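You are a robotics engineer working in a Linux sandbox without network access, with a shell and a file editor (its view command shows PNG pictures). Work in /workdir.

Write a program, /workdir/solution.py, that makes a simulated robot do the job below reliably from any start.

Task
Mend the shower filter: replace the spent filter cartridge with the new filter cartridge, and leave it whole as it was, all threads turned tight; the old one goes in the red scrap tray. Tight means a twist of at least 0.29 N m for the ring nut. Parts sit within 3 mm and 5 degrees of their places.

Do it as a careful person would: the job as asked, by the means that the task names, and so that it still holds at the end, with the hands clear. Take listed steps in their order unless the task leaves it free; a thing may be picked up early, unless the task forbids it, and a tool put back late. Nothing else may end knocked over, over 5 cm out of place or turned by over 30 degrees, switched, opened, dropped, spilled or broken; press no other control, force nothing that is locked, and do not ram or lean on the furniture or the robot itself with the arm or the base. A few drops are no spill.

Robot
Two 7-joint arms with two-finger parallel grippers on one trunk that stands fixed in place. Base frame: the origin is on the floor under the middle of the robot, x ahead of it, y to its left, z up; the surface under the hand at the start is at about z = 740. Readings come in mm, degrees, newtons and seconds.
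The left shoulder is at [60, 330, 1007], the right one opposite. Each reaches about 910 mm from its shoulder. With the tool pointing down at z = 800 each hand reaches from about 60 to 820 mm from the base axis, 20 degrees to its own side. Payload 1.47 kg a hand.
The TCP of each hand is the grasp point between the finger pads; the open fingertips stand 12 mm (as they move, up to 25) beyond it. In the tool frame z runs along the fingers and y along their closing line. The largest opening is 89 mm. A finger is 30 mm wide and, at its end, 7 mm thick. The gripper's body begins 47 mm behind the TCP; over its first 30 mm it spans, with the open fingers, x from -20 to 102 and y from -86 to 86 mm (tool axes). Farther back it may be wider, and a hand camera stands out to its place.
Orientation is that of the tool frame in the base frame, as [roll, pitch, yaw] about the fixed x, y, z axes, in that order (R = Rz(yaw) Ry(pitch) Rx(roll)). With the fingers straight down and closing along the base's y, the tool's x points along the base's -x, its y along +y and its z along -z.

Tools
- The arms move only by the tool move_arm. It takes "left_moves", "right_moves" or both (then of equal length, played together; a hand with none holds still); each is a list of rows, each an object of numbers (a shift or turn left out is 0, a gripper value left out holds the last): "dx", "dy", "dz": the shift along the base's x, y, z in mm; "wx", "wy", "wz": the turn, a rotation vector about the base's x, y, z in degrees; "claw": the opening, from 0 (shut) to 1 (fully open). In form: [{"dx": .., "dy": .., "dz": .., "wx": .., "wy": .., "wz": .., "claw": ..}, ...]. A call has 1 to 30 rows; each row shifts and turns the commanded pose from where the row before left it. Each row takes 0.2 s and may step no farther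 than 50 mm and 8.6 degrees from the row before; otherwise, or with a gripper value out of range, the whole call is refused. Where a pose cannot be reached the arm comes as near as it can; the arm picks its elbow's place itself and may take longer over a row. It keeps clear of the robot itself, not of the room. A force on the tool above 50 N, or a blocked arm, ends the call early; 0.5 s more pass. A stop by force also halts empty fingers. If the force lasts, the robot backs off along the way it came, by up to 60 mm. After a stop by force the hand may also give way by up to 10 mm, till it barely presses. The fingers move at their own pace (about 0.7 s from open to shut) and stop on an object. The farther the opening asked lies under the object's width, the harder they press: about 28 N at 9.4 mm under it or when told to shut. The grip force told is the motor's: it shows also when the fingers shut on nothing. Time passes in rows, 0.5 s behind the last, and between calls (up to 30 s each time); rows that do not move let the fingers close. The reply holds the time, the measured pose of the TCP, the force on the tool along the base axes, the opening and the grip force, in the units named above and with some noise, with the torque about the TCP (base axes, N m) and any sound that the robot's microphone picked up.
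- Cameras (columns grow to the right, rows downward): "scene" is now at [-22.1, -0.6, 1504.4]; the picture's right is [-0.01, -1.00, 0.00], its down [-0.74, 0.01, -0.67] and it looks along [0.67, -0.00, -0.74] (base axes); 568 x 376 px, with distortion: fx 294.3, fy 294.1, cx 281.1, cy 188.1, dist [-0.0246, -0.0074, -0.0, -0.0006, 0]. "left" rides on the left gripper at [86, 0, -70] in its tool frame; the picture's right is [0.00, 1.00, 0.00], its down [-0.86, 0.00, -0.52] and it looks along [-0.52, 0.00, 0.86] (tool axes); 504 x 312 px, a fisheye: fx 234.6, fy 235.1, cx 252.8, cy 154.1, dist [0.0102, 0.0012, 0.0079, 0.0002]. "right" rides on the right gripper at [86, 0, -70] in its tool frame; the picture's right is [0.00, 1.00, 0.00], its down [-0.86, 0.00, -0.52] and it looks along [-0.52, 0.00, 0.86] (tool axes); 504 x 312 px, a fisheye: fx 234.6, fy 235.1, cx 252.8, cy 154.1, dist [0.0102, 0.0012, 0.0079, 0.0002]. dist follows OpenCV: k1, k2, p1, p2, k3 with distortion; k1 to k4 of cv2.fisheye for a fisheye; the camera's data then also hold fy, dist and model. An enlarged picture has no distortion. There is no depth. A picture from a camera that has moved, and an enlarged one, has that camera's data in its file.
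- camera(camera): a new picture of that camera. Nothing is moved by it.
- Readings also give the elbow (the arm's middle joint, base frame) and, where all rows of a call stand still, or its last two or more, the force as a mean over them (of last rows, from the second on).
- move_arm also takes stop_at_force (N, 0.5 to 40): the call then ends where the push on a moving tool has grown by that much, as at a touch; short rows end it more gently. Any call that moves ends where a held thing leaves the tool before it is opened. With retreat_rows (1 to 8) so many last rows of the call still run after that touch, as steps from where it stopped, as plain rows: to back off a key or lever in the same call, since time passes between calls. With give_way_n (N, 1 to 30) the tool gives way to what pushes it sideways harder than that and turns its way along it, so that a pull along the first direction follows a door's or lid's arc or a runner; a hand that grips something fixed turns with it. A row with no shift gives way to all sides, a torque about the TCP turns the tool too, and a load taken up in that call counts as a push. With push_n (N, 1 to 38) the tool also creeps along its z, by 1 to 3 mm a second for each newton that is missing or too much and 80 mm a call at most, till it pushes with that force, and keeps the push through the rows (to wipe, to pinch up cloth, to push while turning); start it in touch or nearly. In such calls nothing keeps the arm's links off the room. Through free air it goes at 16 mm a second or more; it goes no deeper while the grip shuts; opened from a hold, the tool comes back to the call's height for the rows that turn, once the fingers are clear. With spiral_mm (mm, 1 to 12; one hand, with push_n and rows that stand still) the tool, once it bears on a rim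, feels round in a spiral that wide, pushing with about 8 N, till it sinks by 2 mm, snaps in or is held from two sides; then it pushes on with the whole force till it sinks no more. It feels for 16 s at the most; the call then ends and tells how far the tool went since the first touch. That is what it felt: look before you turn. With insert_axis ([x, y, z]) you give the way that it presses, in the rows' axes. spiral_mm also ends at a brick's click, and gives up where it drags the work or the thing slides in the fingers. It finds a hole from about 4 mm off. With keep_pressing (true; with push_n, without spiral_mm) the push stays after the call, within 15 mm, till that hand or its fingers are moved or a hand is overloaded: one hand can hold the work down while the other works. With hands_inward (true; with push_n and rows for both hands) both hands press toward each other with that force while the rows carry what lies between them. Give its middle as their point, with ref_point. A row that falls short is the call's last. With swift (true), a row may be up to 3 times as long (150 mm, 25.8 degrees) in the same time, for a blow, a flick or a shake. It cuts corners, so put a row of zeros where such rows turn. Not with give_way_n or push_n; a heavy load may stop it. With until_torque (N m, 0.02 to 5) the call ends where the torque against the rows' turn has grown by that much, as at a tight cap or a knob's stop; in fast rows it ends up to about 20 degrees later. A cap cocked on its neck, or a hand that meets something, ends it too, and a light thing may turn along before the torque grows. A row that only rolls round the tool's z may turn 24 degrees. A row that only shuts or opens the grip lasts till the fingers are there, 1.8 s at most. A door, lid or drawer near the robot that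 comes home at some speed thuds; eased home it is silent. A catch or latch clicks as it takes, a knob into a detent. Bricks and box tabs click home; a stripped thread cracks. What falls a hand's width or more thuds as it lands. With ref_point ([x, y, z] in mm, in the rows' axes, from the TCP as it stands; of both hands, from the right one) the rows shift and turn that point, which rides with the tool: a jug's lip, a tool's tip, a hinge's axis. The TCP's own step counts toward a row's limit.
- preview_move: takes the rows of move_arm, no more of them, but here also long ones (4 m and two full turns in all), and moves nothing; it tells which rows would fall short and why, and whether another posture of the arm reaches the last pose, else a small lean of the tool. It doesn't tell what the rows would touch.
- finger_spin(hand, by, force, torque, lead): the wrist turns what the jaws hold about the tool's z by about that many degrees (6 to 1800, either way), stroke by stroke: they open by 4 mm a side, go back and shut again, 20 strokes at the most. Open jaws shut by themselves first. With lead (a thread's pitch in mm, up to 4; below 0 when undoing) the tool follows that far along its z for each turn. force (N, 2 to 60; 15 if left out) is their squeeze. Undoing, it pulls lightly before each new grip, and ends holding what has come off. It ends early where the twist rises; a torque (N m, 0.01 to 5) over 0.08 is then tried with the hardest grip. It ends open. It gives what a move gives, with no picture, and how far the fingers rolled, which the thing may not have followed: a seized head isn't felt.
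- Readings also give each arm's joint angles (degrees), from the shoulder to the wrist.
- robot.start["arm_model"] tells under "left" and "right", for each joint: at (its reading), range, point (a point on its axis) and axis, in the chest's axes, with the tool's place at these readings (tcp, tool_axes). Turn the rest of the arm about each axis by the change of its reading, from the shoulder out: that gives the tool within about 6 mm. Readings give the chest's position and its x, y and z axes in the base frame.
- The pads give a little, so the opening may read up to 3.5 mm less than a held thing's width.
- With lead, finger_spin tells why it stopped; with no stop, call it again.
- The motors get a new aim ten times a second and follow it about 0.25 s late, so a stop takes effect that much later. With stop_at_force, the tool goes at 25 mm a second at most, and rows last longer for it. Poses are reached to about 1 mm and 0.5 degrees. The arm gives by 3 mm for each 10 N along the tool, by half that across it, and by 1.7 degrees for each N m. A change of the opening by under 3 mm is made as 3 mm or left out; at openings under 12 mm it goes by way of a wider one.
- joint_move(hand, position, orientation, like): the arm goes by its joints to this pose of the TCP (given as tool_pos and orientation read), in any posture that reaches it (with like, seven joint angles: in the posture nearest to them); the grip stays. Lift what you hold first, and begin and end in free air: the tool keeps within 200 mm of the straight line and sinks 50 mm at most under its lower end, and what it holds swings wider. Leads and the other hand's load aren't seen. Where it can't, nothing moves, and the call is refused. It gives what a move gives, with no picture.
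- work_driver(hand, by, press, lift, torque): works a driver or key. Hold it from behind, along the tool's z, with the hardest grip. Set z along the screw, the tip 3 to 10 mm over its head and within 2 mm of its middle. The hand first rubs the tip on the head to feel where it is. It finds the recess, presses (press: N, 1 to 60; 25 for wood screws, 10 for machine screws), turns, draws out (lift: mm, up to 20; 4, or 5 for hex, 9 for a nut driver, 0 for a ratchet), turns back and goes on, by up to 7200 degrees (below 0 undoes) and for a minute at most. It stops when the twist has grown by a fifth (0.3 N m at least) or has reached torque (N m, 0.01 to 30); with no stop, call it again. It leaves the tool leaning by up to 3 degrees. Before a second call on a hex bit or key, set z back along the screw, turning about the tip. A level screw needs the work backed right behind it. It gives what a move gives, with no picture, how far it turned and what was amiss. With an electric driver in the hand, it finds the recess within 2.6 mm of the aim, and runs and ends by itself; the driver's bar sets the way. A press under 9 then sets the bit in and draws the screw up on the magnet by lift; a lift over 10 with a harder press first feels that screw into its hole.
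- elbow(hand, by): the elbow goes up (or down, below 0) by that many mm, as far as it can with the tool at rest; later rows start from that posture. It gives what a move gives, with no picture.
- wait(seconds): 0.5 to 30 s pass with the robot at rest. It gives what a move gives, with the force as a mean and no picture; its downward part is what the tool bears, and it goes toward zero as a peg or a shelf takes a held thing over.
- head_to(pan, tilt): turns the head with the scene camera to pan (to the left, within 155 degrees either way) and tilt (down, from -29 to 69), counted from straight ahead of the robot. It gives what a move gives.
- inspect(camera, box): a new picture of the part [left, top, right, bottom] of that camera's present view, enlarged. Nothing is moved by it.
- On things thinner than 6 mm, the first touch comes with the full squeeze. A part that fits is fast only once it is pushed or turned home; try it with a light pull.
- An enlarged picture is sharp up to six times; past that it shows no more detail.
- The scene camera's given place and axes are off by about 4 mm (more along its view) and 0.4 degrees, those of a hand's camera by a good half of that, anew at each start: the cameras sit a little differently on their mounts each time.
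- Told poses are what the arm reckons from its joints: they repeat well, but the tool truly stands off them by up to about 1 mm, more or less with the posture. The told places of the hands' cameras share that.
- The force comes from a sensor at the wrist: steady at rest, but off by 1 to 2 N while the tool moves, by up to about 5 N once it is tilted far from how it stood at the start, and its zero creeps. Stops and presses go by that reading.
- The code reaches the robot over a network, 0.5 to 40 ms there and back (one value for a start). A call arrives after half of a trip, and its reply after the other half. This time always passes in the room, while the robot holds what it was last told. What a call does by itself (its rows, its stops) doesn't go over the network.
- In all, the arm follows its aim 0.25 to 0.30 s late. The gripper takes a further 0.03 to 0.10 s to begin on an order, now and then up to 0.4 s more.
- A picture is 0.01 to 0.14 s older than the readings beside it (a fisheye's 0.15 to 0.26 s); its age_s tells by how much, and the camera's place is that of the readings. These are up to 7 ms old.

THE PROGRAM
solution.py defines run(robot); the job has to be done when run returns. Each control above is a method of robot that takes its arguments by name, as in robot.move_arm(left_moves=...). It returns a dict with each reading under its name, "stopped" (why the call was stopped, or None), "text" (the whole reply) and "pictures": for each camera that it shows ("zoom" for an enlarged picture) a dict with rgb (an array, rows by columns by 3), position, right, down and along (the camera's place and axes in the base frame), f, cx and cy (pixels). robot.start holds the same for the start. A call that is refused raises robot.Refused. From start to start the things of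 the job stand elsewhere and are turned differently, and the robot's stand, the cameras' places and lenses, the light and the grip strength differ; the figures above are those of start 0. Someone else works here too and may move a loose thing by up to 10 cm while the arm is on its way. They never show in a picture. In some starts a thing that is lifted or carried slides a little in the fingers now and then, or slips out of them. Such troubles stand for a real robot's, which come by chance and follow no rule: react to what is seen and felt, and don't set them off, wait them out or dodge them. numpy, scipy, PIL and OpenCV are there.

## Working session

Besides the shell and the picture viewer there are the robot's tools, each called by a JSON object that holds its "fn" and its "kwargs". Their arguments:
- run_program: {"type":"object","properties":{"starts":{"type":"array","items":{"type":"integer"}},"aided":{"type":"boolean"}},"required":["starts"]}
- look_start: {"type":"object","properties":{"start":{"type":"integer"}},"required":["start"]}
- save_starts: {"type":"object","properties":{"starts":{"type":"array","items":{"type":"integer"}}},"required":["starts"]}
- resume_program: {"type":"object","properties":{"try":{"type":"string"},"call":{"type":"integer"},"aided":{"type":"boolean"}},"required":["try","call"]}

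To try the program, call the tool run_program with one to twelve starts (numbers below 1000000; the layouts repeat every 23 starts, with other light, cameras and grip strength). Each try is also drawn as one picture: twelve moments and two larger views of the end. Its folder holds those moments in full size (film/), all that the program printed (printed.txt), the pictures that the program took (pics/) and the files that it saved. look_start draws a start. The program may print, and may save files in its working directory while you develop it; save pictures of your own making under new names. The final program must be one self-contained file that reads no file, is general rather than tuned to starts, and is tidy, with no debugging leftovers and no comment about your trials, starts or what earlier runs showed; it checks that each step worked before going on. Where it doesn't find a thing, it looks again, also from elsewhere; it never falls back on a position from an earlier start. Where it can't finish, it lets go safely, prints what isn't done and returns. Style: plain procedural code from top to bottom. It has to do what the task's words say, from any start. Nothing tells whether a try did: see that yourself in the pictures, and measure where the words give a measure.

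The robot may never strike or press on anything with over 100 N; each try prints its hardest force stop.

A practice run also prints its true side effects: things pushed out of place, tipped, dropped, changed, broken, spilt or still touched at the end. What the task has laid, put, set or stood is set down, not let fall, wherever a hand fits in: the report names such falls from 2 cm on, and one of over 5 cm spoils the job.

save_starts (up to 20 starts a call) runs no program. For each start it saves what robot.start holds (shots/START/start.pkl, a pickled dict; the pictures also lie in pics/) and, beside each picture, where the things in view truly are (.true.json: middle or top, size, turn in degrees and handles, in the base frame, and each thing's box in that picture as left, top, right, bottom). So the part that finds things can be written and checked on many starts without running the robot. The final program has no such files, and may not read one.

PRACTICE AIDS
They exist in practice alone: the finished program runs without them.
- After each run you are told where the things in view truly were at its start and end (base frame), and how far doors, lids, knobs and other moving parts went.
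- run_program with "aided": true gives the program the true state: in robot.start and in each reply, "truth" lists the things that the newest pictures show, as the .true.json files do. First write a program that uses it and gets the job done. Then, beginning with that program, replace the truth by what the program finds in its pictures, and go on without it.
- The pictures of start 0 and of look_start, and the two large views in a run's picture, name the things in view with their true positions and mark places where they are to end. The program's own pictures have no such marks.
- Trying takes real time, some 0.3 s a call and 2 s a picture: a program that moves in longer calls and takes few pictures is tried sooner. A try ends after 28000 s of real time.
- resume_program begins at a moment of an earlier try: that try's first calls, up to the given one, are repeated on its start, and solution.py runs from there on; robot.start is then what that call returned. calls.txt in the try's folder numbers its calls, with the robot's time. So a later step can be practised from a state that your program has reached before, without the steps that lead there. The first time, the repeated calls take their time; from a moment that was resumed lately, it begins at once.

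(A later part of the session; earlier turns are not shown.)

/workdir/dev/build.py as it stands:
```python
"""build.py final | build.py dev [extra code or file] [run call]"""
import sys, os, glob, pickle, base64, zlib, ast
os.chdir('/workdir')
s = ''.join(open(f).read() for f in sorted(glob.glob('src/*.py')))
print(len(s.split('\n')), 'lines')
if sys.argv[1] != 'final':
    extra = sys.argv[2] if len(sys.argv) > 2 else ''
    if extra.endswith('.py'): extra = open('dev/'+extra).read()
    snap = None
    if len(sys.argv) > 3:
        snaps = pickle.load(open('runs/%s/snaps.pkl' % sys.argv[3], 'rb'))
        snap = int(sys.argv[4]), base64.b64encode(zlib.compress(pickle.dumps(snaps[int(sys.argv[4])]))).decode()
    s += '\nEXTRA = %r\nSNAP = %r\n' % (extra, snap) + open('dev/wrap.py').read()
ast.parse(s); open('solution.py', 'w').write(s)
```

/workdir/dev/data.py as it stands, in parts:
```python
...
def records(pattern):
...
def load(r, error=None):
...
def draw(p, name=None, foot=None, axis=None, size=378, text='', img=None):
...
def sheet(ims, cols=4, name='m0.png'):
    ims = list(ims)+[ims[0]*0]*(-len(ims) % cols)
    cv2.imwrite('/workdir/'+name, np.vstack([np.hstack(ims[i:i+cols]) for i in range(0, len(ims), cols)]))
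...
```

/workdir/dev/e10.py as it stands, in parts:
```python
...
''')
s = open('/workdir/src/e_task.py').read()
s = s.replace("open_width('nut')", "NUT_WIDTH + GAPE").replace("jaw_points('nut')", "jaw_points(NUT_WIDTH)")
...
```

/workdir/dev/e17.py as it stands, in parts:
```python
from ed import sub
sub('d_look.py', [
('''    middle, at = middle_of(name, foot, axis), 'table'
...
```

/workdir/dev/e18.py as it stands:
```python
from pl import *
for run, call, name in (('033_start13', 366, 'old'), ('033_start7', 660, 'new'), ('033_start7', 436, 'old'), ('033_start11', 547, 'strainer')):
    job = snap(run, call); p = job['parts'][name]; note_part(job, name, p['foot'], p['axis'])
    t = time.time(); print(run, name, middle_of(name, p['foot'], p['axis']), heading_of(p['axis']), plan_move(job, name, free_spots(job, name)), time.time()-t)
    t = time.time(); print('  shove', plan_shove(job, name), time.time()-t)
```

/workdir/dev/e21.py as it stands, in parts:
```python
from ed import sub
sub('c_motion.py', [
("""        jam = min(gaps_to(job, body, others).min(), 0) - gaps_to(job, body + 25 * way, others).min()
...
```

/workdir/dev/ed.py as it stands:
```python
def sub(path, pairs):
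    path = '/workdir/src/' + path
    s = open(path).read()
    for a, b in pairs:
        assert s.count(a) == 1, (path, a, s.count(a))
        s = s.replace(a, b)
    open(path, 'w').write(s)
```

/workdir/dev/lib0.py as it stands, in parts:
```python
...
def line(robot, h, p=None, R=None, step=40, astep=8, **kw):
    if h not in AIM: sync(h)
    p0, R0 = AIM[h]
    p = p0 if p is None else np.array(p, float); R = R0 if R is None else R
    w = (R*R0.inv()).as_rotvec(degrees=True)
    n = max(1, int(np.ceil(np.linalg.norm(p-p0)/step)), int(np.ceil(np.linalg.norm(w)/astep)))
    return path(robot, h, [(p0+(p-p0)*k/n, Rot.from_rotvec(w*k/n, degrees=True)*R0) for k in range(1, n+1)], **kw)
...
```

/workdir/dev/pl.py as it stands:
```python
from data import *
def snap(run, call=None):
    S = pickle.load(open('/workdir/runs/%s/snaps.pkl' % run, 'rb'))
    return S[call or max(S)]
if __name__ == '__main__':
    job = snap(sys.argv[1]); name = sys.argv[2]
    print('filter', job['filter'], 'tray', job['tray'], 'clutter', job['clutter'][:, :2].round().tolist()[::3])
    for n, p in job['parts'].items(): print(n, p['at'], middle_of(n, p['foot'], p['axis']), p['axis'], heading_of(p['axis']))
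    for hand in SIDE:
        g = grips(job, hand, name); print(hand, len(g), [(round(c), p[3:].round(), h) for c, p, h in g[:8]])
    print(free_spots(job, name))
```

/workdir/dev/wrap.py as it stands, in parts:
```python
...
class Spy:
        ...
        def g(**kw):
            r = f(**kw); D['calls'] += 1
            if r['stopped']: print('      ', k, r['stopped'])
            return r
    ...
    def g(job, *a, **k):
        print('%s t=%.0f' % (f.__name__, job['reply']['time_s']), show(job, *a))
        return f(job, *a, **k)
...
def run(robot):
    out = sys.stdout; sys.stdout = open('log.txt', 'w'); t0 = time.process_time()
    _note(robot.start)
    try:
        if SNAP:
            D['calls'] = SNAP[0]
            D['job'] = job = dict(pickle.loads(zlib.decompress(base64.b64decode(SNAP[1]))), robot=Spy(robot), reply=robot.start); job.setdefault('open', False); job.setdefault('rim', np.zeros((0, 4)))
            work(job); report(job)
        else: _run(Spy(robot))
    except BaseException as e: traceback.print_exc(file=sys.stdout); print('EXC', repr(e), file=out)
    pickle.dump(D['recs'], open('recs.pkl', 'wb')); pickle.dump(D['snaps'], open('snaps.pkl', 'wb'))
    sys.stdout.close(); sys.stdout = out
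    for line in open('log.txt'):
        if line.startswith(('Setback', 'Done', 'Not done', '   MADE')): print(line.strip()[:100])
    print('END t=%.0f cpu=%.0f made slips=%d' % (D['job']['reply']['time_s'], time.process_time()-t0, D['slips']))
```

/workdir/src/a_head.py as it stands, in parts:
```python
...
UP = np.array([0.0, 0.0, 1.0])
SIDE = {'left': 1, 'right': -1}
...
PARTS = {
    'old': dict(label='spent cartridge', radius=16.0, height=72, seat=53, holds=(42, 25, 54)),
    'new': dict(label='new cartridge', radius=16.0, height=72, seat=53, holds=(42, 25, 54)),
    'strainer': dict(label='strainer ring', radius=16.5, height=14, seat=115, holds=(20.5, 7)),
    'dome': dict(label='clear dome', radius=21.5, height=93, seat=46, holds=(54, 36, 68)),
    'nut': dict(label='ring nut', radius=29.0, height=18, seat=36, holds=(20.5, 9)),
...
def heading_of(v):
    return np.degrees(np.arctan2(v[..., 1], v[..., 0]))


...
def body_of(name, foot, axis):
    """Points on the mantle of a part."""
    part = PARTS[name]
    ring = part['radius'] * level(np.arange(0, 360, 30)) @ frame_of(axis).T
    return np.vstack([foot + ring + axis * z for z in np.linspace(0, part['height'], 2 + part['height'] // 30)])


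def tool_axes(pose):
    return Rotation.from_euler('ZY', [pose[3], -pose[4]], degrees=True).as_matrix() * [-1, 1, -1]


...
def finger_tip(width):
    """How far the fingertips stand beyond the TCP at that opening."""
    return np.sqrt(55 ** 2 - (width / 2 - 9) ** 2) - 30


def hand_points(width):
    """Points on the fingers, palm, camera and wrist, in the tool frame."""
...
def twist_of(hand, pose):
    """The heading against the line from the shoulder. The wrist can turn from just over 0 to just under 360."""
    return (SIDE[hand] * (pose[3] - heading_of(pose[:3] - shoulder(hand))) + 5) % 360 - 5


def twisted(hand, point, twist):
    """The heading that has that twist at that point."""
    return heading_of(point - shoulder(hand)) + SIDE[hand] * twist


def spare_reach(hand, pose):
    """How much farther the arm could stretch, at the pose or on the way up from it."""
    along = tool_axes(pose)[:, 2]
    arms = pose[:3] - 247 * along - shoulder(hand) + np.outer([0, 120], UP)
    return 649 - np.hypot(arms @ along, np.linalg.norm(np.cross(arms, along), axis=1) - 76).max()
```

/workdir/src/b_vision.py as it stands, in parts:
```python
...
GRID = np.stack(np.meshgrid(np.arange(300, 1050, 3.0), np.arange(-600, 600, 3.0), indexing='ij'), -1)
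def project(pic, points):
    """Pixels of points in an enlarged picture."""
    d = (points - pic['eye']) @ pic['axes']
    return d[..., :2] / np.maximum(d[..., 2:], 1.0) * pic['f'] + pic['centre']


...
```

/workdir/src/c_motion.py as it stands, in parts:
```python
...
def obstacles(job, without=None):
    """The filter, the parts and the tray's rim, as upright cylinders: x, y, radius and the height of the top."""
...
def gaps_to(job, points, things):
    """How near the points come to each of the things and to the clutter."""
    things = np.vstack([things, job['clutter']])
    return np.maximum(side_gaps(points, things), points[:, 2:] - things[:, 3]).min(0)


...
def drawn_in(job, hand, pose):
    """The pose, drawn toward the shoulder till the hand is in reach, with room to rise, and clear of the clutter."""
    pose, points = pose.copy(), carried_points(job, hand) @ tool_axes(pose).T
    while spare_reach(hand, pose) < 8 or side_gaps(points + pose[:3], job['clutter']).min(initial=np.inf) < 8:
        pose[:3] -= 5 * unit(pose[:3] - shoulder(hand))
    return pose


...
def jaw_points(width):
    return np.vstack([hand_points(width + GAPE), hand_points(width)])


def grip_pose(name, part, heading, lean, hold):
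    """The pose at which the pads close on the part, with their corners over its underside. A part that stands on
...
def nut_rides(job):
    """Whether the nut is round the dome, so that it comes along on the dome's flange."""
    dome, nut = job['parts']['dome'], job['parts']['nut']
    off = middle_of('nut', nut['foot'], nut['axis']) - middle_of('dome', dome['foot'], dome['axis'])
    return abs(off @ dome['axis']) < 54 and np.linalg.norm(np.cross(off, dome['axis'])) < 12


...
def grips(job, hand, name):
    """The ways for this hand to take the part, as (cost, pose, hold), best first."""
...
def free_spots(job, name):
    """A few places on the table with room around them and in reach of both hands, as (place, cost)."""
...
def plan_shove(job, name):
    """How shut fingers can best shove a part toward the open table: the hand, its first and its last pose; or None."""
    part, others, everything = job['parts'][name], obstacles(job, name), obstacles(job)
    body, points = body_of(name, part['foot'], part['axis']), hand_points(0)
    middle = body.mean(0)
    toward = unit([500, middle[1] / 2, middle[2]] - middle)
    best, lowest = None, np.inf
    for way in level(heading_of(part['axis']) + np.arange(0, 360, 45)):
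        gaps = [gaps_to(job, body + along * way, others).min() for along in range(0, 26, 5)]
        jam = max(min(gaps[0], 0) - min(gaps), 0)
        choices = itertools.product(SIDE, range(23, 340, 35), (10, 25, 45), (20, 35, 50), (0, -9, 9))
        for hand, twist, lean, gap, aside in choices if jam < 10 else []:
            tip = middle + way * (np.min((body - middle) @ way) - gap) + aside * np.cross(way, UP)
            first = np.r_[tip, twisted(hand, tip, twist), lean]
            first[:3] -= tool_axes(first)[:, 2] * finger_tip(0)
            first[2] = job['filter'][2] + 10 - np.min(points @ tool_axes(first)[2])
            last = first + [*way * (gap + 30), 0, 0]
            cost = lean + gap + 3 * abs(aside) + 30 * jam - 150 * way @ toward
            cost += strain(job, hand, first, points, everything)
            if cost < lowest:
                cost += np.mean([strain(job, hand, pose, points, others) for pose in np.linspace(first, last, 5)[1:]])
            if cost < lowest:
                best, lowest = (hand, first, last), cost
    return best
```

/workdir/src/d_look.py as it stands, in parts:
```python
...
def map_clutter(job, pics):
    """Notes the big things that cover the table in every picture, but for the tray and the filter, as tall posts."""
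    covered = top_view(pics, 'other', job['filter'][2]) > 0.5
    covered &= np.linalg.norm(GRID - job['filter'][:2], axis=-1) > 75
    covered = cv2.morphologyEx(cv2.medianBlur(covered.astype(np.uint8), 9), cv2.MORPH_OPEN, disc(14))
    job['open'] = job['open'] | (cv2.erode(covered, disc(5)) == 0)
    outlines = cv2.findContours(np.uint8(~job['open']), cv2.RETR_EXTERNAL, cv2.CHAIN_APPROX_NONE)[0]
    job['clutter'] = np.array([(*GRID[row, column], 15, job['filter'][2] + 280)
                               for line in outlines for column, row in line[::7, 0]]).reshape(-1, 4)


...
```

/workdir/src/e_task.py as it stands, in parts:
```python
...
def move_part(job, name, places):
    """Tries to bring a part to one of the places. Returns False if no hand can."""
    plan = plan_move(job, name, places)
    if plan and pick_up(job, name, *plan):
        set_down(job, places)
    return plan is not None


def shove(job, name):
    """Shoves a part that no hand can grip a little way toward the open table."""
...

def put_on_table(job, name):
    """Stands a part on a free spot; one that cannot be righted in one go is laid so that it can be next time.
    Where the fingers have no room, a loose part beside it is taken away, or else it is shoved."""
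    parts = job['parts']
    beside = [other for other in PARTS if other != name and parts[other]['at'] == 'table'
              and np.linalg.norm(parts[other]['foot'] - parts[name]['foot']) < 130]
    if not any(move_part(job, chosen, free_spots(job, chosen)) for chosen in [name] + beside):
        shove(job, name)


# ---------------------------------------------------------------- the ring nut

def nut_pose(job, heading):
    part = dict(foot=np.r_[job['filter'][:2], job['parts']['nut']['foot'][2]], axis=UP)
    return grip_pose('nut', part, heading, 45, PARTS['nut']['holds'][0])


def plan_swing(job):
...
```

```bash
cd /workdir && head -50 runs/034_start13/log.txt | cut -c1-170
```

```text
== stock call 366 t=546 free
   #3 s ident old at [808. 124. 762.] seen 0.85 [801.3  89.  757.4] tilt 91 head 79 
   #4 s ident new at [ 623. -234.  776.] seen 0.72 [ 622.7 -234.5  739.6] tilt 0 head 105 
   #5 s ident strainer at [562. -23. 747.] seen 0.83 [561.9 -23.2 753.6] tilt 180 head -3 
   #6 s ident dome at [659.  95. 764.] seen 0.40 [620.7  67.1 762.2] tilt 91 head 30 
   #7 s ident dome at [ 999. -471.  762.] seen 0.08 [ 919.6 -415.4  739.6] tilt 0 head -104 
   #8 s ident dome at [987. 516. 762.] seen 0.15 [962.6 492.9 739.6] tilt 0 head 23 
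   #9 s ident dome at [654.  15. 762.] seen 0.18 [601.5   0.2 739.6] tilt 0 head 81 
   #10 s ident dome at [942. 489. 762.] seen 0.20 [872.2 450.  739.6] tilt 0 head -10 
   #11 s ident dome at [960. 597. 762.] seen 0.12 [971.4 509.2 772.8] tilt 97 head 117 
   #12 s ident dome at [711. 114. 762.] seen 0.32 [677.6  99.4 761.1] tilt 88 head 31 
   #13 s ident dome at [840.  84. 762.] seen 0.20 [815.7  86.5 739.6] tilt 0 head 19 
   #14 s ident nut at [628.  70. 769.] seen 0.69 [619.6  64.6 769.1] tilt 92 head 34 
   tray [697.5 264.  743.6]  {'old': 'table', 'new': 'table', 'strainer': 'table', 'dome': 'table', 'nut': 'table'}
shove old ('left', array([768.3, 177.5, 777.9, 325.5,  25. ]), array([795.9, 135.8, 777.9, 325.5,  25. ]))
== stock call 386 t=577 free
   #17 s ident old at [808. 124. 762.] seen 0.74 [835.9  63.6 756.4] tilt 91 head 93 
   #18 s ident new at [ 623. -234.  776.] seen 0.71 [ 622.8 -234.5  739.6] tilt 0 head 124 
   #19 s ident strainer at [562. -23. 747.] seen 0.84 [561.9 -23.2 753.6] tilt 180 head -2 
   #20 s ident dome at [659.  95. 764.] seen 0.40 [621.   66.9 761.8] tilt 90 head 30 
   #21 s ident dome at [ 999. -471.  762.] seen 0.08 [ 919.7 -415.5  739.6] tilt 0 head -146 
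   #22 s ident dome at [987. 516. 762.] seen 0.15 [963.1 492.  739.6] tilt 0 head 67 
   #23 s ident dome at [657.  15. 762.] seen 0.18 [601.4   0.2 739.6] tilt 0 head 66 
   #24 s ident dome at [945. 489. 762.] seen 0.22 [873.1 448.2 739.6] tilt 0 head 33 
   #25 s ident dome at [960. 597. 762.] seen 0.13 [969.5 507.8 774.2] tilt 97 head 116 
   #26 s ident dome at [711. 114. 762.] seen 0.32 [677.6  99.4 761.1] tilt 88 head 31 
   #27 s ident dome at [1023.  489.  762.] seen 0.15 [962.6 492.8 739.6] tilt 0 head 15 
   #28 s ident nut at [628.  70. 769.] seen 0.68 [619.6  64.6 769.1] tilt 92 head 34 
   tray [697.5 264.  743.6]  {'old': 'table', 'new': 'table', 'strainer': 'table', 'dome': 'table', 'nut': 'table'}
shove old None
Setback: no hand can take the spent cartridge.
== stock call 403 t=589 free
   #31 s ident old at [834. 100. 762.] seen 0.65 [832.7 125.2 755.6] tilt 87 head -89 
   #32 s ident new at [ 623. -234.  776.] seen 0.72 [ 622.8 -234.5  739.6] tilt 0 head 129 
   #33 s ident strainer at [562. -23. 747.] seen 0.83 [561.9 -23.2 753.6] tilt 180 head -5 
   #34 s ident dome at [659.  95. 764.] seen 0.40 [621.   66.7 762.3] tilt 91 head 30 
   #35 s ident dome at [ 999. -471.  762.] seen 0.08 [ 919.8 -415.4  739.6] tilt 0 head 75 
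   #36 s ident dome at [987. 516. 762.] seen 0.15 [963.2 491.9 739.6] tilt 0 head 67 
   #37 s ident dome at [654.  15. 762.] seen 0.18 [601.5   0.2 739.6] tilt 0 head 83 
   #38 s ident dome at [945. 489. 762.] seen 0.21 [873.7 447.5 739.6] tilt 0 head 52 
   #39 s ident dome at [711. 114. 762.] seen 0.32 [677.6  99.3 761.1] tilt 88 head 31 
   #40 s ident dome at [963. 597. 762.] seen 0.07 [909.2 573.3 739.6] tilt 0 head 55 
   #41 s ident dome at [1023.  489.  762.] seen 0.15 [962.2 493.5 739.6] tilt 0 head 0 
   #42 s ident nut at [628.  70. 769.] seen 0.68 [619.6  64.6 769.1] tilt 92 head 34 
   tray [697.5 264.  743.6]  {'old': 'table', 'new': 'table', 'strainer': 'table', 'dome': 'table', 'nut': 'table'}
shove old None
Setback: no hand can take the spent cartridge.
== stock call 417 t=589 free
   #45 s ident old at [833.  89. 762.] seen 0.67 [834.6  64.  757.6] tilt 92 head 92 
   #46 s ident new at [ 623. -234.  776.] seen 0.71 [ 622.8 -234.5  739.6] tilt 0 head 135 
```

View /workdir/runs/034_start13/film.png

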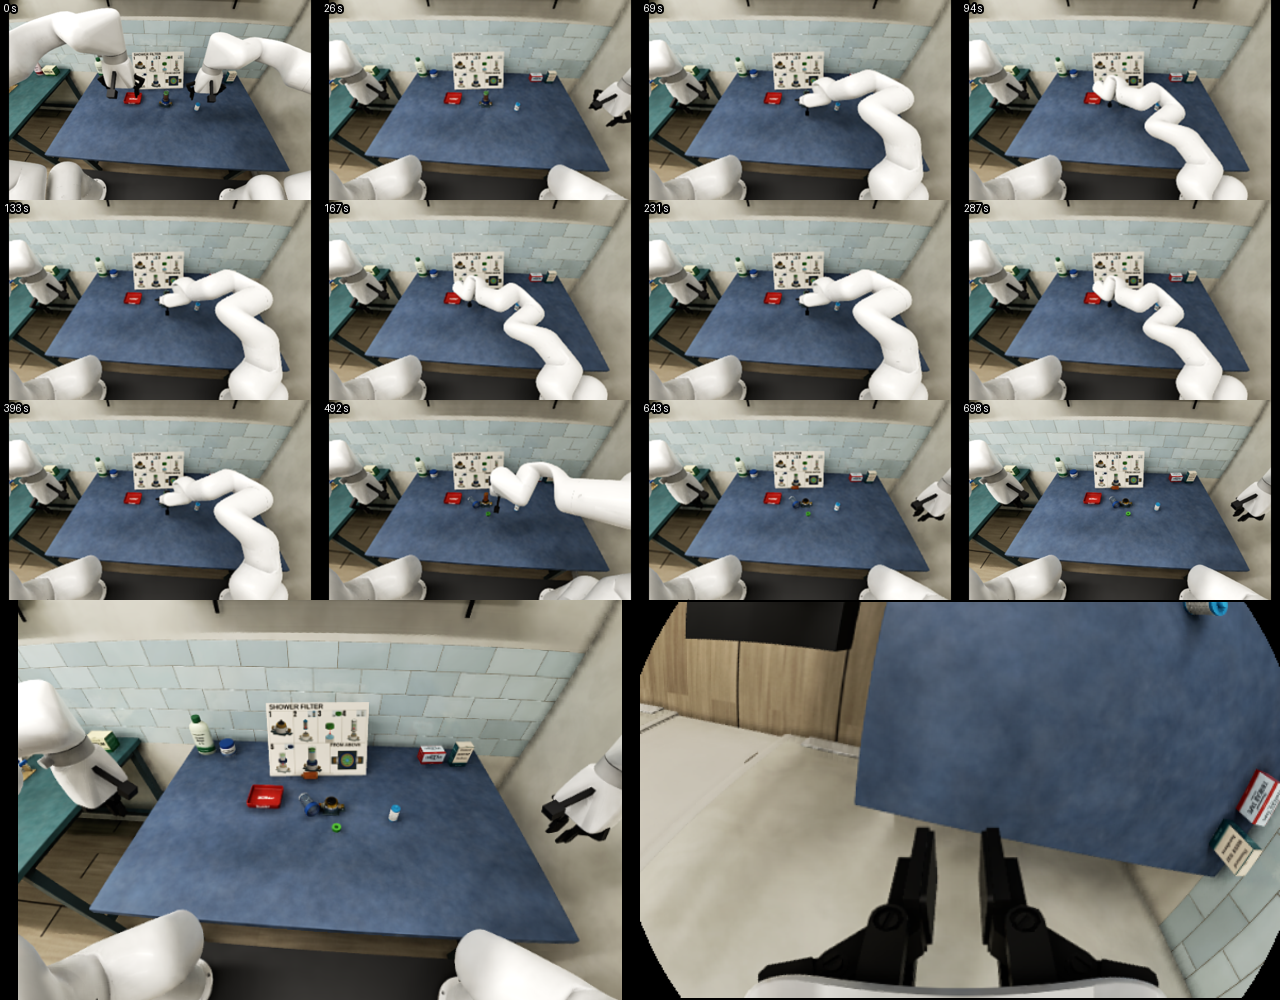

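```bash
cd /workdir/dev && ls ../shots | head -30 | tr '\n' ' '; python3 - <<'E'
import json, glob
for s in (13, 5, 11, 7):
    for f in glob.glob('/workdir/shots/%d/pics/*scene*.true.json' % s):
        t = json.load(open(f)); t = t['things'] if isinstance(t, dict) else t
        print(s, [x for x in t if 'leaflet' in x['name']])
E
cat > e22.py <<'E'
from pl import *
job = snap('033_start13', 366); name='old'
print(job['clutter'][job['clutter'][:,0]<880][:, :2].tolist())
part, others, everything = job['parts'][name], obstacles(job, name), obstacles(job)
body, points = body_of(name, part['foot'], part['axis']), hand_points(0); middle = body.mean(0)
way = -part['axis']*[1,1,0]
for twist in (12, 23, 40):
  for lean in (10, 25, 45):
    for aside in (0, 9, 15):
      tip = middle + way*(np.min((body-middle)@way)-35) + aside*np.cross(way, UP)
      first = np.r_[tip, twisted('left', tip, twist), lean]
      first[:3] -= tool_axes(first)[:, 2]*finger_tip(0); first[2] = job['filter'][2]+10-np.min(points@tool_axes(first)[2])
      P = points@tool_axes(first).T+first[:3]; g = gaps_to(job, P, everything)
      print(twist, lean, aside, tip[:2].round(), 'spare %.0f gap %.1f' % (spare_reach('left', first), g.min()), g.argmin()-len(everything), 'gap at end %.1f' % gaps_to(job, P+65*way, others).min())
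E
python3 e22.py
```

```text
0 1 10 11 12 13 14 15 16 17 18 19 2 20 21 22 3 4 5 6 7 8 9 13 []
5 []
11 []
7 []
[[834.0, 237.0], [837.0, 216.0], [840.0, 195.0], [843.0, 174.0], [846.0, 153.0], [849.0, 132.0], [852.0, 111.0], [852.0, 90.0], [855.0, 69.0], [858.0, 48.0], [861.0, 27.0], [864.0, 6.0], [864.0, -15.0], [867.0, -36.0], [870.0, -57.0], [873.0, -78.0], [876.0, -99.0], [879.0, -120.0], [864.0, 267.0], [843.0, 258.0]]
12 10 0 [822. 194.] spare -15 gap -14.9 19 gap at end -1.8
12 10 9 [813. 196.] spare -6 gap -12.9 19 gap at end 7.1
12 10 15 [808. 197.] spare -0 gap -8.2 19 gap at end 13.0
12 25 0 [822. 194.] spare 50 gap -10.9 19 gap at end 8.2
12 25 9 [813. 196.] spare 59 gap -2.0 19 gap at end 8.2
12 25 15 [808. 197.] spare 65 gap 4.0 19 gap at end 8.2
12 45 0 [822. 194.] spare 106 gap -7.9 19 gap at end -19.3
12 45 9 [813. 196.] spare 115 gap 1.0 19 gap at end -24.5
12 45 15 [808. 197.] spare 121 gap 2.2 -37 gap at end -18.6
23 10 0 [822. 194.] spare -18 gap -14.0 20 gap at end -0.4
23 10 9 [813. 196.] spare -9 gap -9.1 20 gap at end 8.6
23 10 15 [808. 197.] spare -3 gap -4.4 19 gap at end 13.8
23 25 0 [822. 194.] spare 43 gap -9.9 19 gap at end 8.2
23 25 9 [813. 196.] spare 52 gap -3.0 19 gap at end 8.2
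23 25 15 [808. 197.] spare 58 gap 2.6 19 gap at end 8.2
23 45 0 [822. 194.] spare 98 gap -8.7 -45 gap at end -16.6
23 45 9 [813. 196.] spare 107 gap -6.6 -45 gap at end -24.7
23 45 15 [808. 197.] spare 113 gap -3.3 -45 gap at end -21.3
40 10 0 [822. 194.] spare -26 gap -13.4 19 gap at end 0.5
40 10 9 [813. 196.] spare -17 gap -8.3 18 gap at end 6.5
40 10 15 [808. 197.] spare -11 gap -6.6 18 gap at end 11.5
40 25 0 [822. 194.] spare 24 gap -12.6 19 gap at end 8.2
40 25 9 [813. 196.] spare 33 gap -3.6 19 gap at end 8.2
40 25 15 [808. 197.] spare 39 gap 2.4 19 gap at end 7.8
40 45 0 [822. 194.] spare 72 gap -15.1 -45 gap at end -7.6
40 45 9 [813. 196.] spare 81 gap -19.4 -45 gap at end -15.9
40 45 15 [808. 197.] spare 86 gap -18.9 -45 gap at end -21.7
```

```bash
cd /workdir/dev && cat > e23.py <<'E'
from pl import *
job = snap('034_start13')
ims=[]
for r in records('034_start13'):
    if r['n'] in (3, 17, 31):
        p = load(r); im = draw(p, 'old', *r['out'], size=420); k = 420/p['raw'].shape[1]
        for q in project(p, np.c_[job['clutter'][:, :2], np.full(len(job['clutter']), 740)]): cv2.circle(im, (int(q[0]*k), int(q[1]*k)), 3, (0,0,255), -1)
        ims.append(im)
sheet(ims, 3)
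E
python3 e23.py; grep -h -o '"name": "[^"]*"' ../shots/13/pics/*.true.json | sort | uniq -c; grep -l leaflet -r ../start0 ../pics ../shots 2>/dev/null | head
```

```text
      3 "name": "clear filter dome"
      3 "name": "new filter cartridge"
      3 "name": "ring nut"
      3 "name": "scrap"
      3 "name": "spent filter cartridge"
      3 "name": "strainer ring"
```

View /workdir/m0.png

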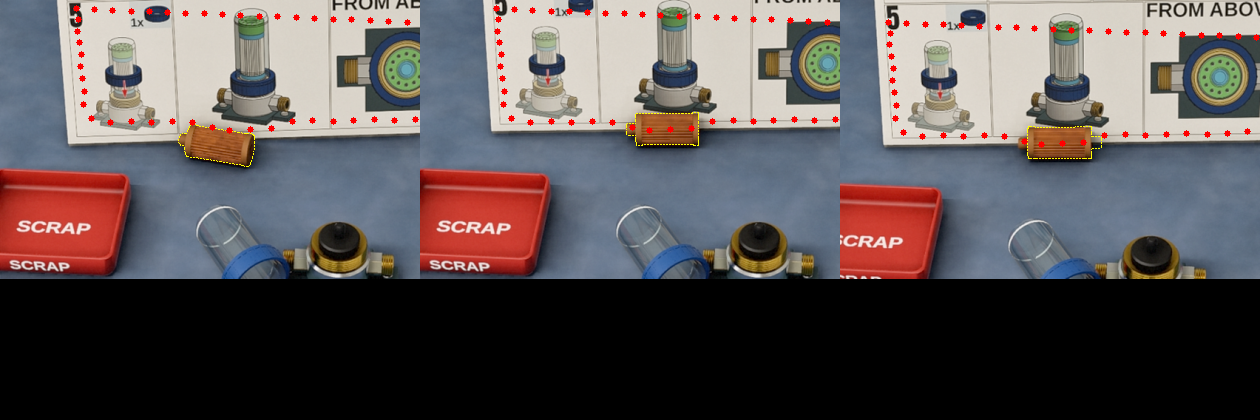

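```bash
cd /workdir/dev && cat > e24.py <<'E'
from ed import sub
sub('c_motion.py', [
("""        jam = max(min(gaps[0], 0) - min(gaps), 0)
        choices = itertools.product(SIDE, range(23, 340, 35), (10, 25, 45), (20, 35, 50), (0, -9, 9))
        for hand, twist, lean, gap, aside in choices if jam < 10 else []:
""", """        jam = max(min(gaps[0], 0) - min(gaps), 0)
        if jam > 4.5 or way @ toward < -0.5:
            continue
        for hand, twist, lean, gap, aside in itertools.product(
                SIDE, range(23, 340, 35), (10, 25, 45), (20, 35, 50), (0, -8, 8, -16, 16)):
"""),
("+ np.arange(0, 360, 45)):\n        gaps", "+ np.arange(0, 360, 30)):\n        gaps"),
])
E
python3 e24.py; python3 e18.py; python3 build.py dev "" 033_start13 366
(python3 cover2.py 033_start7 436 old lie 120 /tmp/c0.png; python3 cover2.py 033_start7 436 dome lie 100 /tmp/c1.png) & (python3 cover2.py 033_start11 547 strainer lie 120 /tmp/c2.png;  python3 cover2.py 033_start11 547 old lie 120 /tmp/c3.png); wait
```

```text
033_start13 old [808.09 124.4  756.68] 78.51543338912694 None 0.07926630973815918
  shove ('left', array([796.64, 195.33, 777.92,  12.95,  25.  ]), array([783.7 , 131.63, 777.92,  12.95,  25.  ])) 0.7694768905639648
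033_start7 new [757.99  29.64 756.3 ] -179.920326206045 None 0.22492623329162598
  shove ('right', array([ 794.06,  -21.01,  778.51, -314.9 ,   25.  ]), array([ 750.72,    3.93,  778.51, -314.9 ,   25.  ])) 1.8507516384124756
033_start7 old [ 749.85 -107.26  756.22] 151.6379753827985 None 0.2316281795501709
  shove ('right', array([ 817.21, -154.07,  778.51, -324.64,   25.  ]), array([ 746.81, -116.06,  778.51, -324.64,   25.  ])) 1.8346314430236816
033_start11 strainer [732.7  -14.76 754.28] 86.37411551556748 ('right', array([732.91, -11.51, 771.68, 266.37, -45.  ]), 20.5) 1.200347900390625
  shove ('right', array([ 769.25,  -51.08,  779.29, -316.24,   25.  ]), array([ 715.13,  -15.08,  779.29, -316.24,   25.  ])) 1.880627155303955
1294 lines
strainer {'grip': 85, 'ends': 21, 'shove': 14, 'none': 0}
old {'grip': 111, 'ends': 6, 'shove': 3, 'none': 0}
old {'grip': 97, 'ends': 13, 'shove': 9, 'none': 1}
dome {'grip': 92, 'ends': 0, 'shove': 7, 'none': 1}
```

{"fn": "resume_program", "kwargs": {"try": "033_start13", "call": 366}}

```text
start 13: the program ran to its end; ended at 972 s after 413 calls; force stops 0; side effects: none; picture: runs/035_start13/film.png
truly, at the start (base frame, mm): new filter cartridge middle [623.0, -231.0, 776.0], turned 154.0 degrees; strainer ring middle [658.0, 0.0, 862.0], turned -90.0 degrees; clear filter dome middle [658.0, 0.0, 832.0], turned -90.0 degrees; ring nut middle [658.0, 0.0, 785.0], turned -90.0 degrees; spent filter cartridge middle [658.0, 0.0, 829.0], turned -90.0 degrees; scrap top [698.0, 260.0, 744.0], turned -90.0 degrees
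truly, at the end (base frame, mm): 
Setback: no hand can take the spent cartridge.
Setback: no hand can take the spent cartridge.
Setback: no hand can take the spent cartridge.
Setback: no hand can take the spent cartridge.
Setback: no hand can take the spent cartridge.
Setback: no hand can take the spent cartridge.
Setback: no hand can take the spent cartridge.
Setback: no hand can take the spent cartridge.
Setback: no hand can take the spent cartridge.
Setback: no hand can take the spent cartridge.
Setback: no hand can take the spent cartridge.
Setback: no hand can take the spent cartridge.
Setback: no hand can take the spent cartridge.
Setback: no hand can take the spent cartridge.
Setback: no hand can take the spent cartridge.
Setback: no hand can take the spent cartridge.
Not done: the new cartridge is not in its place; the strainer ring is not in its place; the clear do
END t=902 cpu=114 made slips=0
```

```bash
cd /workdir && grep -v "ident \(dome\|new\|strainer\|nut\)\|   tray" runs/035_start13/log.txt | head -70 | cut -c1-150 | awk 'length($0)>0' 
```

```text
== stock call 366 t=546 free
   #3 s ident old at [808. 124. 762.] seen 0.85 [801.2  89.1 757.4] tilt 91 head 79 
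shove old ('left', array([796.6, 195.3, 777.9,  12.9,  25. ]), array([783.7, 131.6, 777.9,  12.9,  25. ]))
== stock call 386 t=573 free
   #17 s ident old at [808. 124. 762.] seen 0.76 [814.5  66.6 756.2] tilt 90 head 92 
shove old ('left', array([785.6, 193.6, 777.9, 327.1,  25. ]), array([788.5, 113.7, 777.9, 327.1,  25. ]))
== stock call 409 t=616 free
   #31 s ident old at [813. 103. 762.] seen 0.77 [827.4  36.1 755.6] tilt 88 head 104 
shove old ('left', array([781.3, 158.8, 777.9, 324.3,  25. ]), array([800.9,  81.2, 777.9, 324.3,  25. ]))
== stock call 432 t=662 free
   #45 s ident old at [819.  71. 762.] seen 0.73 [831.6   0.3 755.6] tilt 89 head 99 
shove old ('left', array([791. , 110.3, 777.9, 321. ,  25. ]), array([801.2,  46.1, 777.9, 321. ,  25. ]))
== stock call 456 t=705 free
   #59 s ident old at [826.  36. 762.] seen 0.82 [835.7 -33.2 755.6] tilt 89 head 99 
shove old ('right', array([ 793. ,   57.2,  777.4, -309.7,   45. ]), array([ 802.7,   -7. ,  777.4, -309.7,   45. ]))
== stock call 480 t=750 free
   #73 s ident old at [830.   2. 762.] seen 0.83 [842.8 -46.2 755.6] tilt 89 head 99 
shove old ('right', array([ 797. ,   59. ,  777.4, -309.7,   45. ]), array([ 809.5,  -20. ,  777.4, -309.7,   45. ]))
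== stock call 504 t=797 free
   #87 s ident old at [837. -11. 762.] seen 0.82 [846.7 -53.1 755.6] tilt 89 head 99 
shove old ('right', array([ 804.9,   60.3,  777.4, -309.9,   45. ]), array([ 817.3,  -18.7,  777.4, -309.9,   45. ]))
== stock call 528 t=843 free
   #101 s ident old at [837. -11. 762.] seen 0.84 [851.7 -85.8 755.6] tilt 90 head 99 
shove old ('right', array([ 805.3,   19.6,  777.4, -312.4,   45. ]), array([ 817.8,  -59.4,  777.4, -312.4,   45. ]))
== stock call 552 t=889 free
   #115 s ident old at [846. -50. 762.] seen 0.84 [857.3 -94.9 755.6] tilt 89 head 100 
shove old None
Setback: no hand can take the spent cartridge.
== stock call 569 t=902 free
   #129 s ident old at [851. -59. 762.] seen 0.87 [857.4 -94.9 755.6] tilt 89 head 100 
shove old None
Setback: no hand can take the spent cartridge.
== stock call 583 t=902 free
   #143 s ident old at [851. -59. 762.] seen 0.87 [857.3 -95.  755.6] tilt 89 head 99 
shove old None
Setback: no hand can take the spent cartridge.
== stock call 597 t=902 free
   #157 s ident old at [851. -59. 762.] seen 0.86 [857.4 -95.  755.6] tilt 89 head 100 
shove old None
Setback: no hand can take the spent cartridge.
== stock call 611 t=902 free
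   #171 s ident old at [851. -59. 762.] seen 0.86 [857.4 -94.9 755.6] tilt 89 head 100 
shove old None
Setback: no hand can take the spent cartridge.
== stock call 625 t=902 free
   #185 s ident old at [851. -59. 762.] seen 0.86 [857.3 -95.  755.6] tilt 89 head 100 
shove old None
Setback: no hand can take the spent cartridge.
== stock call 639 t=902 free
   #199 s ident old at [851. -59. 762.] seen 0.86 [857.4 -94.9 755.6] tilt 89 head 100 
shove old None
Setback: no hand can take the spent cartridge.
== stock call 653 t=902 free
   #213 s ident old at [851. -59. 762.] seen 0.86 [857.4 -95.  755.6] tilt 89 head 100 
shove old None
Setback: no hand can take the spent cartridge.
== stock call 667 t=902 free
   #227 s ident old at [851. -59. 762.] seen 0.86 [857.3 -95.  755.6] tilt 89 head 100 
shove old None
Setback: no hand can take the spent cartridge.
== stock call 681 t=902 free
   #241 s ident old at [851. -59. 762.] seen 0.88 [857.3 -95.  755.6] tilt 89 head 100 
shove old None
Setback: no hand can take the spent cartridge.
== stock call 695 t=902 free
   #255 s ident old at [851. -59. 762.] seen 0.86 [857.3 -95.  755.6] tilt 89 head 100 
shove old None
Setback: no hand can take the spent cartridge.
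== stock call 709 t=902 free
   #269 s ident old at [851. -59. 762.] seen 0.85 [857.3 -94.9 755.6] tilt 89 head 100 
```

```bash
cd /workdir/dev && cat > e25.py <<'E'
from ed import sub
sub('d_look.py', [
("(*GRID[row, column], 15, job['filter'][2] + 280)", "(*GRID[row, column], 7, job['filter'][2] + 280)"),
("line[::7, 0]", "line[::4, 0]"),
])
sub('c_motion.py', [("job['clutter']).min(initial=np.inf) < 8", "job['clutter']).min(initial=np.inf) < 15")])
E
python3 e25.py; cat >> pl.py <<'E'
_snap = snap
def snap(run, call=None):
    job = _snap(run, call)
    outlines = cv2.findContours(np.uint8(~job['open']), cv2.RETR_EXTERNAL, cv2.CHAIN_APPROX_NONE)[0]
    job['clutter'] = np.array([(*GRID[row, column], 7, job['filter'][2] + 280) for line in outlines for column, row in line[::4, 0]]).reshape(-1, 4)
    return job
E
python3 e18.py; python3 build.py dev "" 033_start13 366;  (python3 cover2.py 033_start11 547 strainer lie 120 /tmp/c2.png &  python3 cover2.py 033_start11 547 old lie 120 /tmp/c3.png; wait)
```

```text
033_start13 old [808.09 124.4  756.68] 78.51543338912694 None 0.06995344161987305
  shove ('left', array([797.95, 203.07, 777.92, 327.95,  25.  ]), array([785.  , 139.37, 777.92, 327.95,  25.  ])) 1.127058506011963
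033_start7 new [757.99  29.64 756.3 ] -179.920326206045 None 0.24829626083374023
  shove ('right', array([ 794.06,  -21.01,  778.51, -314.9 ,   25.  ]), array([ 750.72,    3.93,  778.51, -314.9 ,   25.  ])) 1.9930617809295654
033_start7 old [ 749.85 -107.26  756.22] 151.6379753827985 None 0.26403307914733887
  shove ('right', array([ 817.21, -154.07,  778.51, -324.64,   25.  ]), array([ 746.81, -116.06,  778.51, -324.64,   25.  ])) 1.9469692707061768
033_start11 strainer [732.7  -14.76 754.28] 86.37411551556748 ('right', array([732.91, -11.51, 771.68, 266.37, -45.  ]), 20.5) 1.2702021598815918
  shove ('right', array([ 769.25,  -51.08,  779.29, -316.24,   25.  ]), array([ 715.13,  -15.08,  779.29, -316.24,   25.  ])) 1.9717528820037842
1294 lines
strainer {'grip': 86, 'ends': 19, 'shove': 15, 'none': 0}
old {'grip': 102, 'ends': 10, 'shove': 8, 'none': 0}
```

{"fn": "resume_program", "kwargs": {"try": "033_start13", "call": 366}}

```text
start 13: the program ran to its end; ended at 1561 s after 611 calls; force stops 0; side effects: none; picture: runs/036_start13/film.png
truly, at the start (base frame, mm): new filter cartridge middle [623.0, -231.0, 776.0], turned 154.0 degrees; strainer ring middle [658.0, 0.0, 862.0], turned -90.0 degrees; clear filter dome middle [658.0, 0.0, 832.0], turned -90.0 degrees; ring nut middle [658.0, 0.0, 785.0], turned -90.0 degrees; spent filter cartridge middle [658.0, 0.0, 829.0], turned -90.0 degrees; scrap top [698.0, 260.0, 744.0], turned -90.0 degrees
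truly, at the end (base frame, mm): new filter cartridge middle [658.0, 0.0, 829.0], turned 164.0 degrees; strainer ring middle [657.0, 0.0, 862.0], turned -27.0 degrees; clear filter dome middle [658.0, 1.0, 832.0], turned -102.0 degrees; ring nut middle [658.0, 0.0, 785.0], turned -30.0 degrees; spent filter cartridge middle [690.0, 263.0, 760.0], turned 16.0 degrees; scrap top [698.0, 263.0, 744.0], turned -90.0 degrees
Done: the cartridge is replaced and the ring nut is tight.
END t=1561 cpu=64 made slips=0
```

```bash
cd /workdir && grep  "shove\|pick_up\|lower" runs/036_start13/log.txt | cut -c1-150; cd dev; cat > e26.py <<'E'
from pl import *
job = snap('033_start13', 366); name='old'
part, things = job['parts'][name], obstacles(job, name); along = heading_of(part['axis'])
for skew in (0, 11, 15):
  for lean in (10, 25, 32, 40):
    pose = grip_pose(name, part, along-90+skew, lean, None); P = jaw_points(72)@tool_axes(pose).T+pose[:3]; g = gaps_to(job, P, things)
    print(skew, lean, 'twist %.0f spare %.0f gap %.1f' % (twist_of('left', pose), spare_reach('left', pose), g.min()), g.argmin()-len(things), P[:,2].min())
E
python3 e26.py
```

```text
shove old ('left', array([797.9, 203.1, 777.9, 327.9,  25. ]), array([785. , 139.4, 777.9, 327.9,  25. ]))
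shove old ('left', array([802.8, 164.8, 777.9,  10.8,  25. ]), array([798.8,  99.9, 777.9,  10.8,  25. ]))
pick_up t=626 old left [799.7  55.1 765.   11.1  25. ] twist 31 hold None
lower t=662 [687.5 258.9 769.4  27.1  20. ] twist 34 now [687.7 258.7 805.8  27.1  19.6] held [ -7.2 -36.   13.3] False
pick_up t=674 new right [ 614.7 -232.5  793.5  -13.4   35. ] twist 23 hold 42
lower t=704 [650.    0.1 846.7  -4.2  34.6] twist 33 now [650.3   0.3 876.6  -4.1  34.8] held [23.6  0.  49.5] False
pick_up t=717 strainer right [549.8 -18.4 770.3 -21.6  45. ] twist 54 hold 20.5
lower t=749 [480.5 -22.2 770.  -64.2 -44.9] twist 100 now [479.4 -22.4 788.6 -64.5 -45.1] held [ 2.6  0.2 22.3] False
pick_up t=760 strainer right [464.8  21.4 771.1 295.8  38. ] twist 105 hold 20.5
lower t=796 [479.1 -12.6 769.  -54.2 -52.2] twist 91 now [479.1 -12.6 785.9 -54.1 -52.4] held [-13.8   0.   30.3] False
pick_up t=806 strainer right [461.2   1.8 770.8 -14.3  45. ] twist 54 hold 20.5
lower t=835 [650.6   5.2 885.8 -34.2  45.3] twist 64 now [650.7   5.1 914.1 -34.3  45.2] held [15.2 -0.2 29. ] False
pick_up t=847 dome left [673.5 106.6 775.9  38.8  12. ] twist 59 hold 68
lower t=879 [485.4 122.8 782.6  53.7  13.9] twist 80 now [485.7 123.1 800.2  53.7  14.1] held [64.8 -1.1 -1.7] True
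pick_up t=905 dome left [499.2 139.6 771.9  53.7 -38. ] twist 77 hold 68
pick_up t=917 dome left [494.5 133.9 773.8  53.2 -38. ] twist 78 hold 68
lower t=945 [422.8 230.4 815.4  59.3  57. ] twist 75 now [423.7 230.5 845.1  59.7  56.7] held [57.1 -1.3 51.2] True
lower t=958 [423.1 230.4 815.3  59.3  57. ] twist 75 now [422.4 230.1 845.1  59.5  56.9] held [57.1 -1.  51.1] True
lower t=971 [424.6 230.1 815.5  59.3  57. ] twist 75 now [425.  230.9 844.8  59.4  56.8] held [57.2 -0.9 51.4] True
pick_up t=996 dome right [425.  236.4 804.8  33.9  35. ] twist 23 hold 54
lower t=1027 [650.7   0.2 850.9  -4.2  35.1] twist 33 now [650.8   1.  964.1  -4.2  35.1] held [31.  -0.1 58. ] True
0 10 twist 4 spare -8 gap 7.6 32 744.2316847423983
0 25 twist 4 spare 54 gap -4.7 -45 742.3942774758531
0 32 twist 4 spare 77 gap -8.1 -45 742.3942774758528
0 40 twist 4 spare 95 gap -11.2 -45 742.394277475853
11 10 twist 15 spare -9 gap 14.2 39 744.2316847423983
11 25 twist 15 spare 51 gap -4.7 -46 742.3942774758531
11 32 twist 15 spare 73 gap -18.4 -46 742.3942774758528
11 40 twist 15 spare 90 gap -19.7 -46 742.394277475853
15 10 twist 19 spare -11 gap 13.9 39 744.2316847423983
15 25 twist 19 spare 48 gap -4.7 -46 742.394277475853
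15 32 twist 19 spare 70 gap -12.8 -46 742.3942774758528
15 40 twist 19 spare 88 gap -15.2 -47 742.394277475853
```

```bash
cd /workdir/dev && cat > e27.py <<'E'
from ed import sub
s = open('/workdir/src/e_task.py').read()
a = s.index('def put_on_table'); b = s.index('# ---------------------------------------------------------------- the ring nut')
s = s[:a] + '''def put_on_table(job, name):
    """Stands a part on a free spot; one that cannot be righted in one go is laid so that it can be next time.
    Where the hand has no room, the nearest loose part is taken away if that helps, or else the part is shoved."""
    if move_part(job, name, free_spots(job, name)):
        return
    parts = job['parts']
    loose = sorted((other for other in PARTS if other != name and parts[other]['at'] == 'table'),
                   key=lambda other: np.linalg.norm(parts[other]['foot'] - parts[name]['foot']))
    cleared = dict(job, parts={other: parts[other] for other in PARTS if other not in loose})
    if any(grips(cleared, hand, name) for hand in SIDE):
        for other in loose[:2]:
            if not (other == 'nut' and nut_rides(job)) and move_part(job, other, free_spots(job, other)):
                return
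    shove(job, name)


''' + s[b:]
open('/workdir/src/e_task.py', 'w').write(s)
s = open('wrap.py').read()
s = s.replace("job.setdefault('open', False); job.setdefault('rim', np.zeros((0, 4)))", "job['setbacks'] = 0")
open('wrap.py', 'w').write(s)
E
python3 e27.py; python3 build.py dev "" 033_start7 436
```

```text
1300 lines
```

{"fn": "resume_program", "kwargs": {"try": "033_start7", "call": 436, "aided": true}}

```text
start 7: the program ran to its end; ended at 3620 s after 1956 calls; force stops 0; side effects: sf spent was dropped, not set down; picture: runs/037_start7/film.png
truly, at the start (base frame, mm): new filter cartridge middle [820.0, -86.0, 776.0], turned -18.0 degrees; strainer ring middle [708.0, -150.0, 862.0], turned -90.0 degrees; clear filter dome middle [708.0, -150.0, 832.0], turned -90.0 degrees; ring nut middle [708.0, -150.0, 785.0], turned -90.0 degrees; spent filter cartridge middle [708.0, -150.0, 829.0], turned -90.0 degrees; scrap top [748.0, 110.0, 744.0], turned -90.0 degrees
truly, at the end (base frame, mm): new filter cartridge middle [757.0, 30.0, 756.0], turned -90.0 degrees; strainer ring middle [571.0, 0.0, 747.0], turned -177.0 degrees; clear filter dome middle [510.0, -160.0, 786.0], turned -80.0 degrees; ring nut middle [510.0, -159.0, 749.0], turned 105.0 degrees; spent filter cartridge middle [749.0, -87.0, 756.0], turned -126.0 degrees; scrap top [748.0, 111.0, 744.0], turned -90.0 degrees
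Setback: the strainer ring slipped out of the fingers.
Not done: the new cartridge is not in its place; the strainer ring is not in its place; the clear do
END t=3620 cpu=516 made slips=0
```

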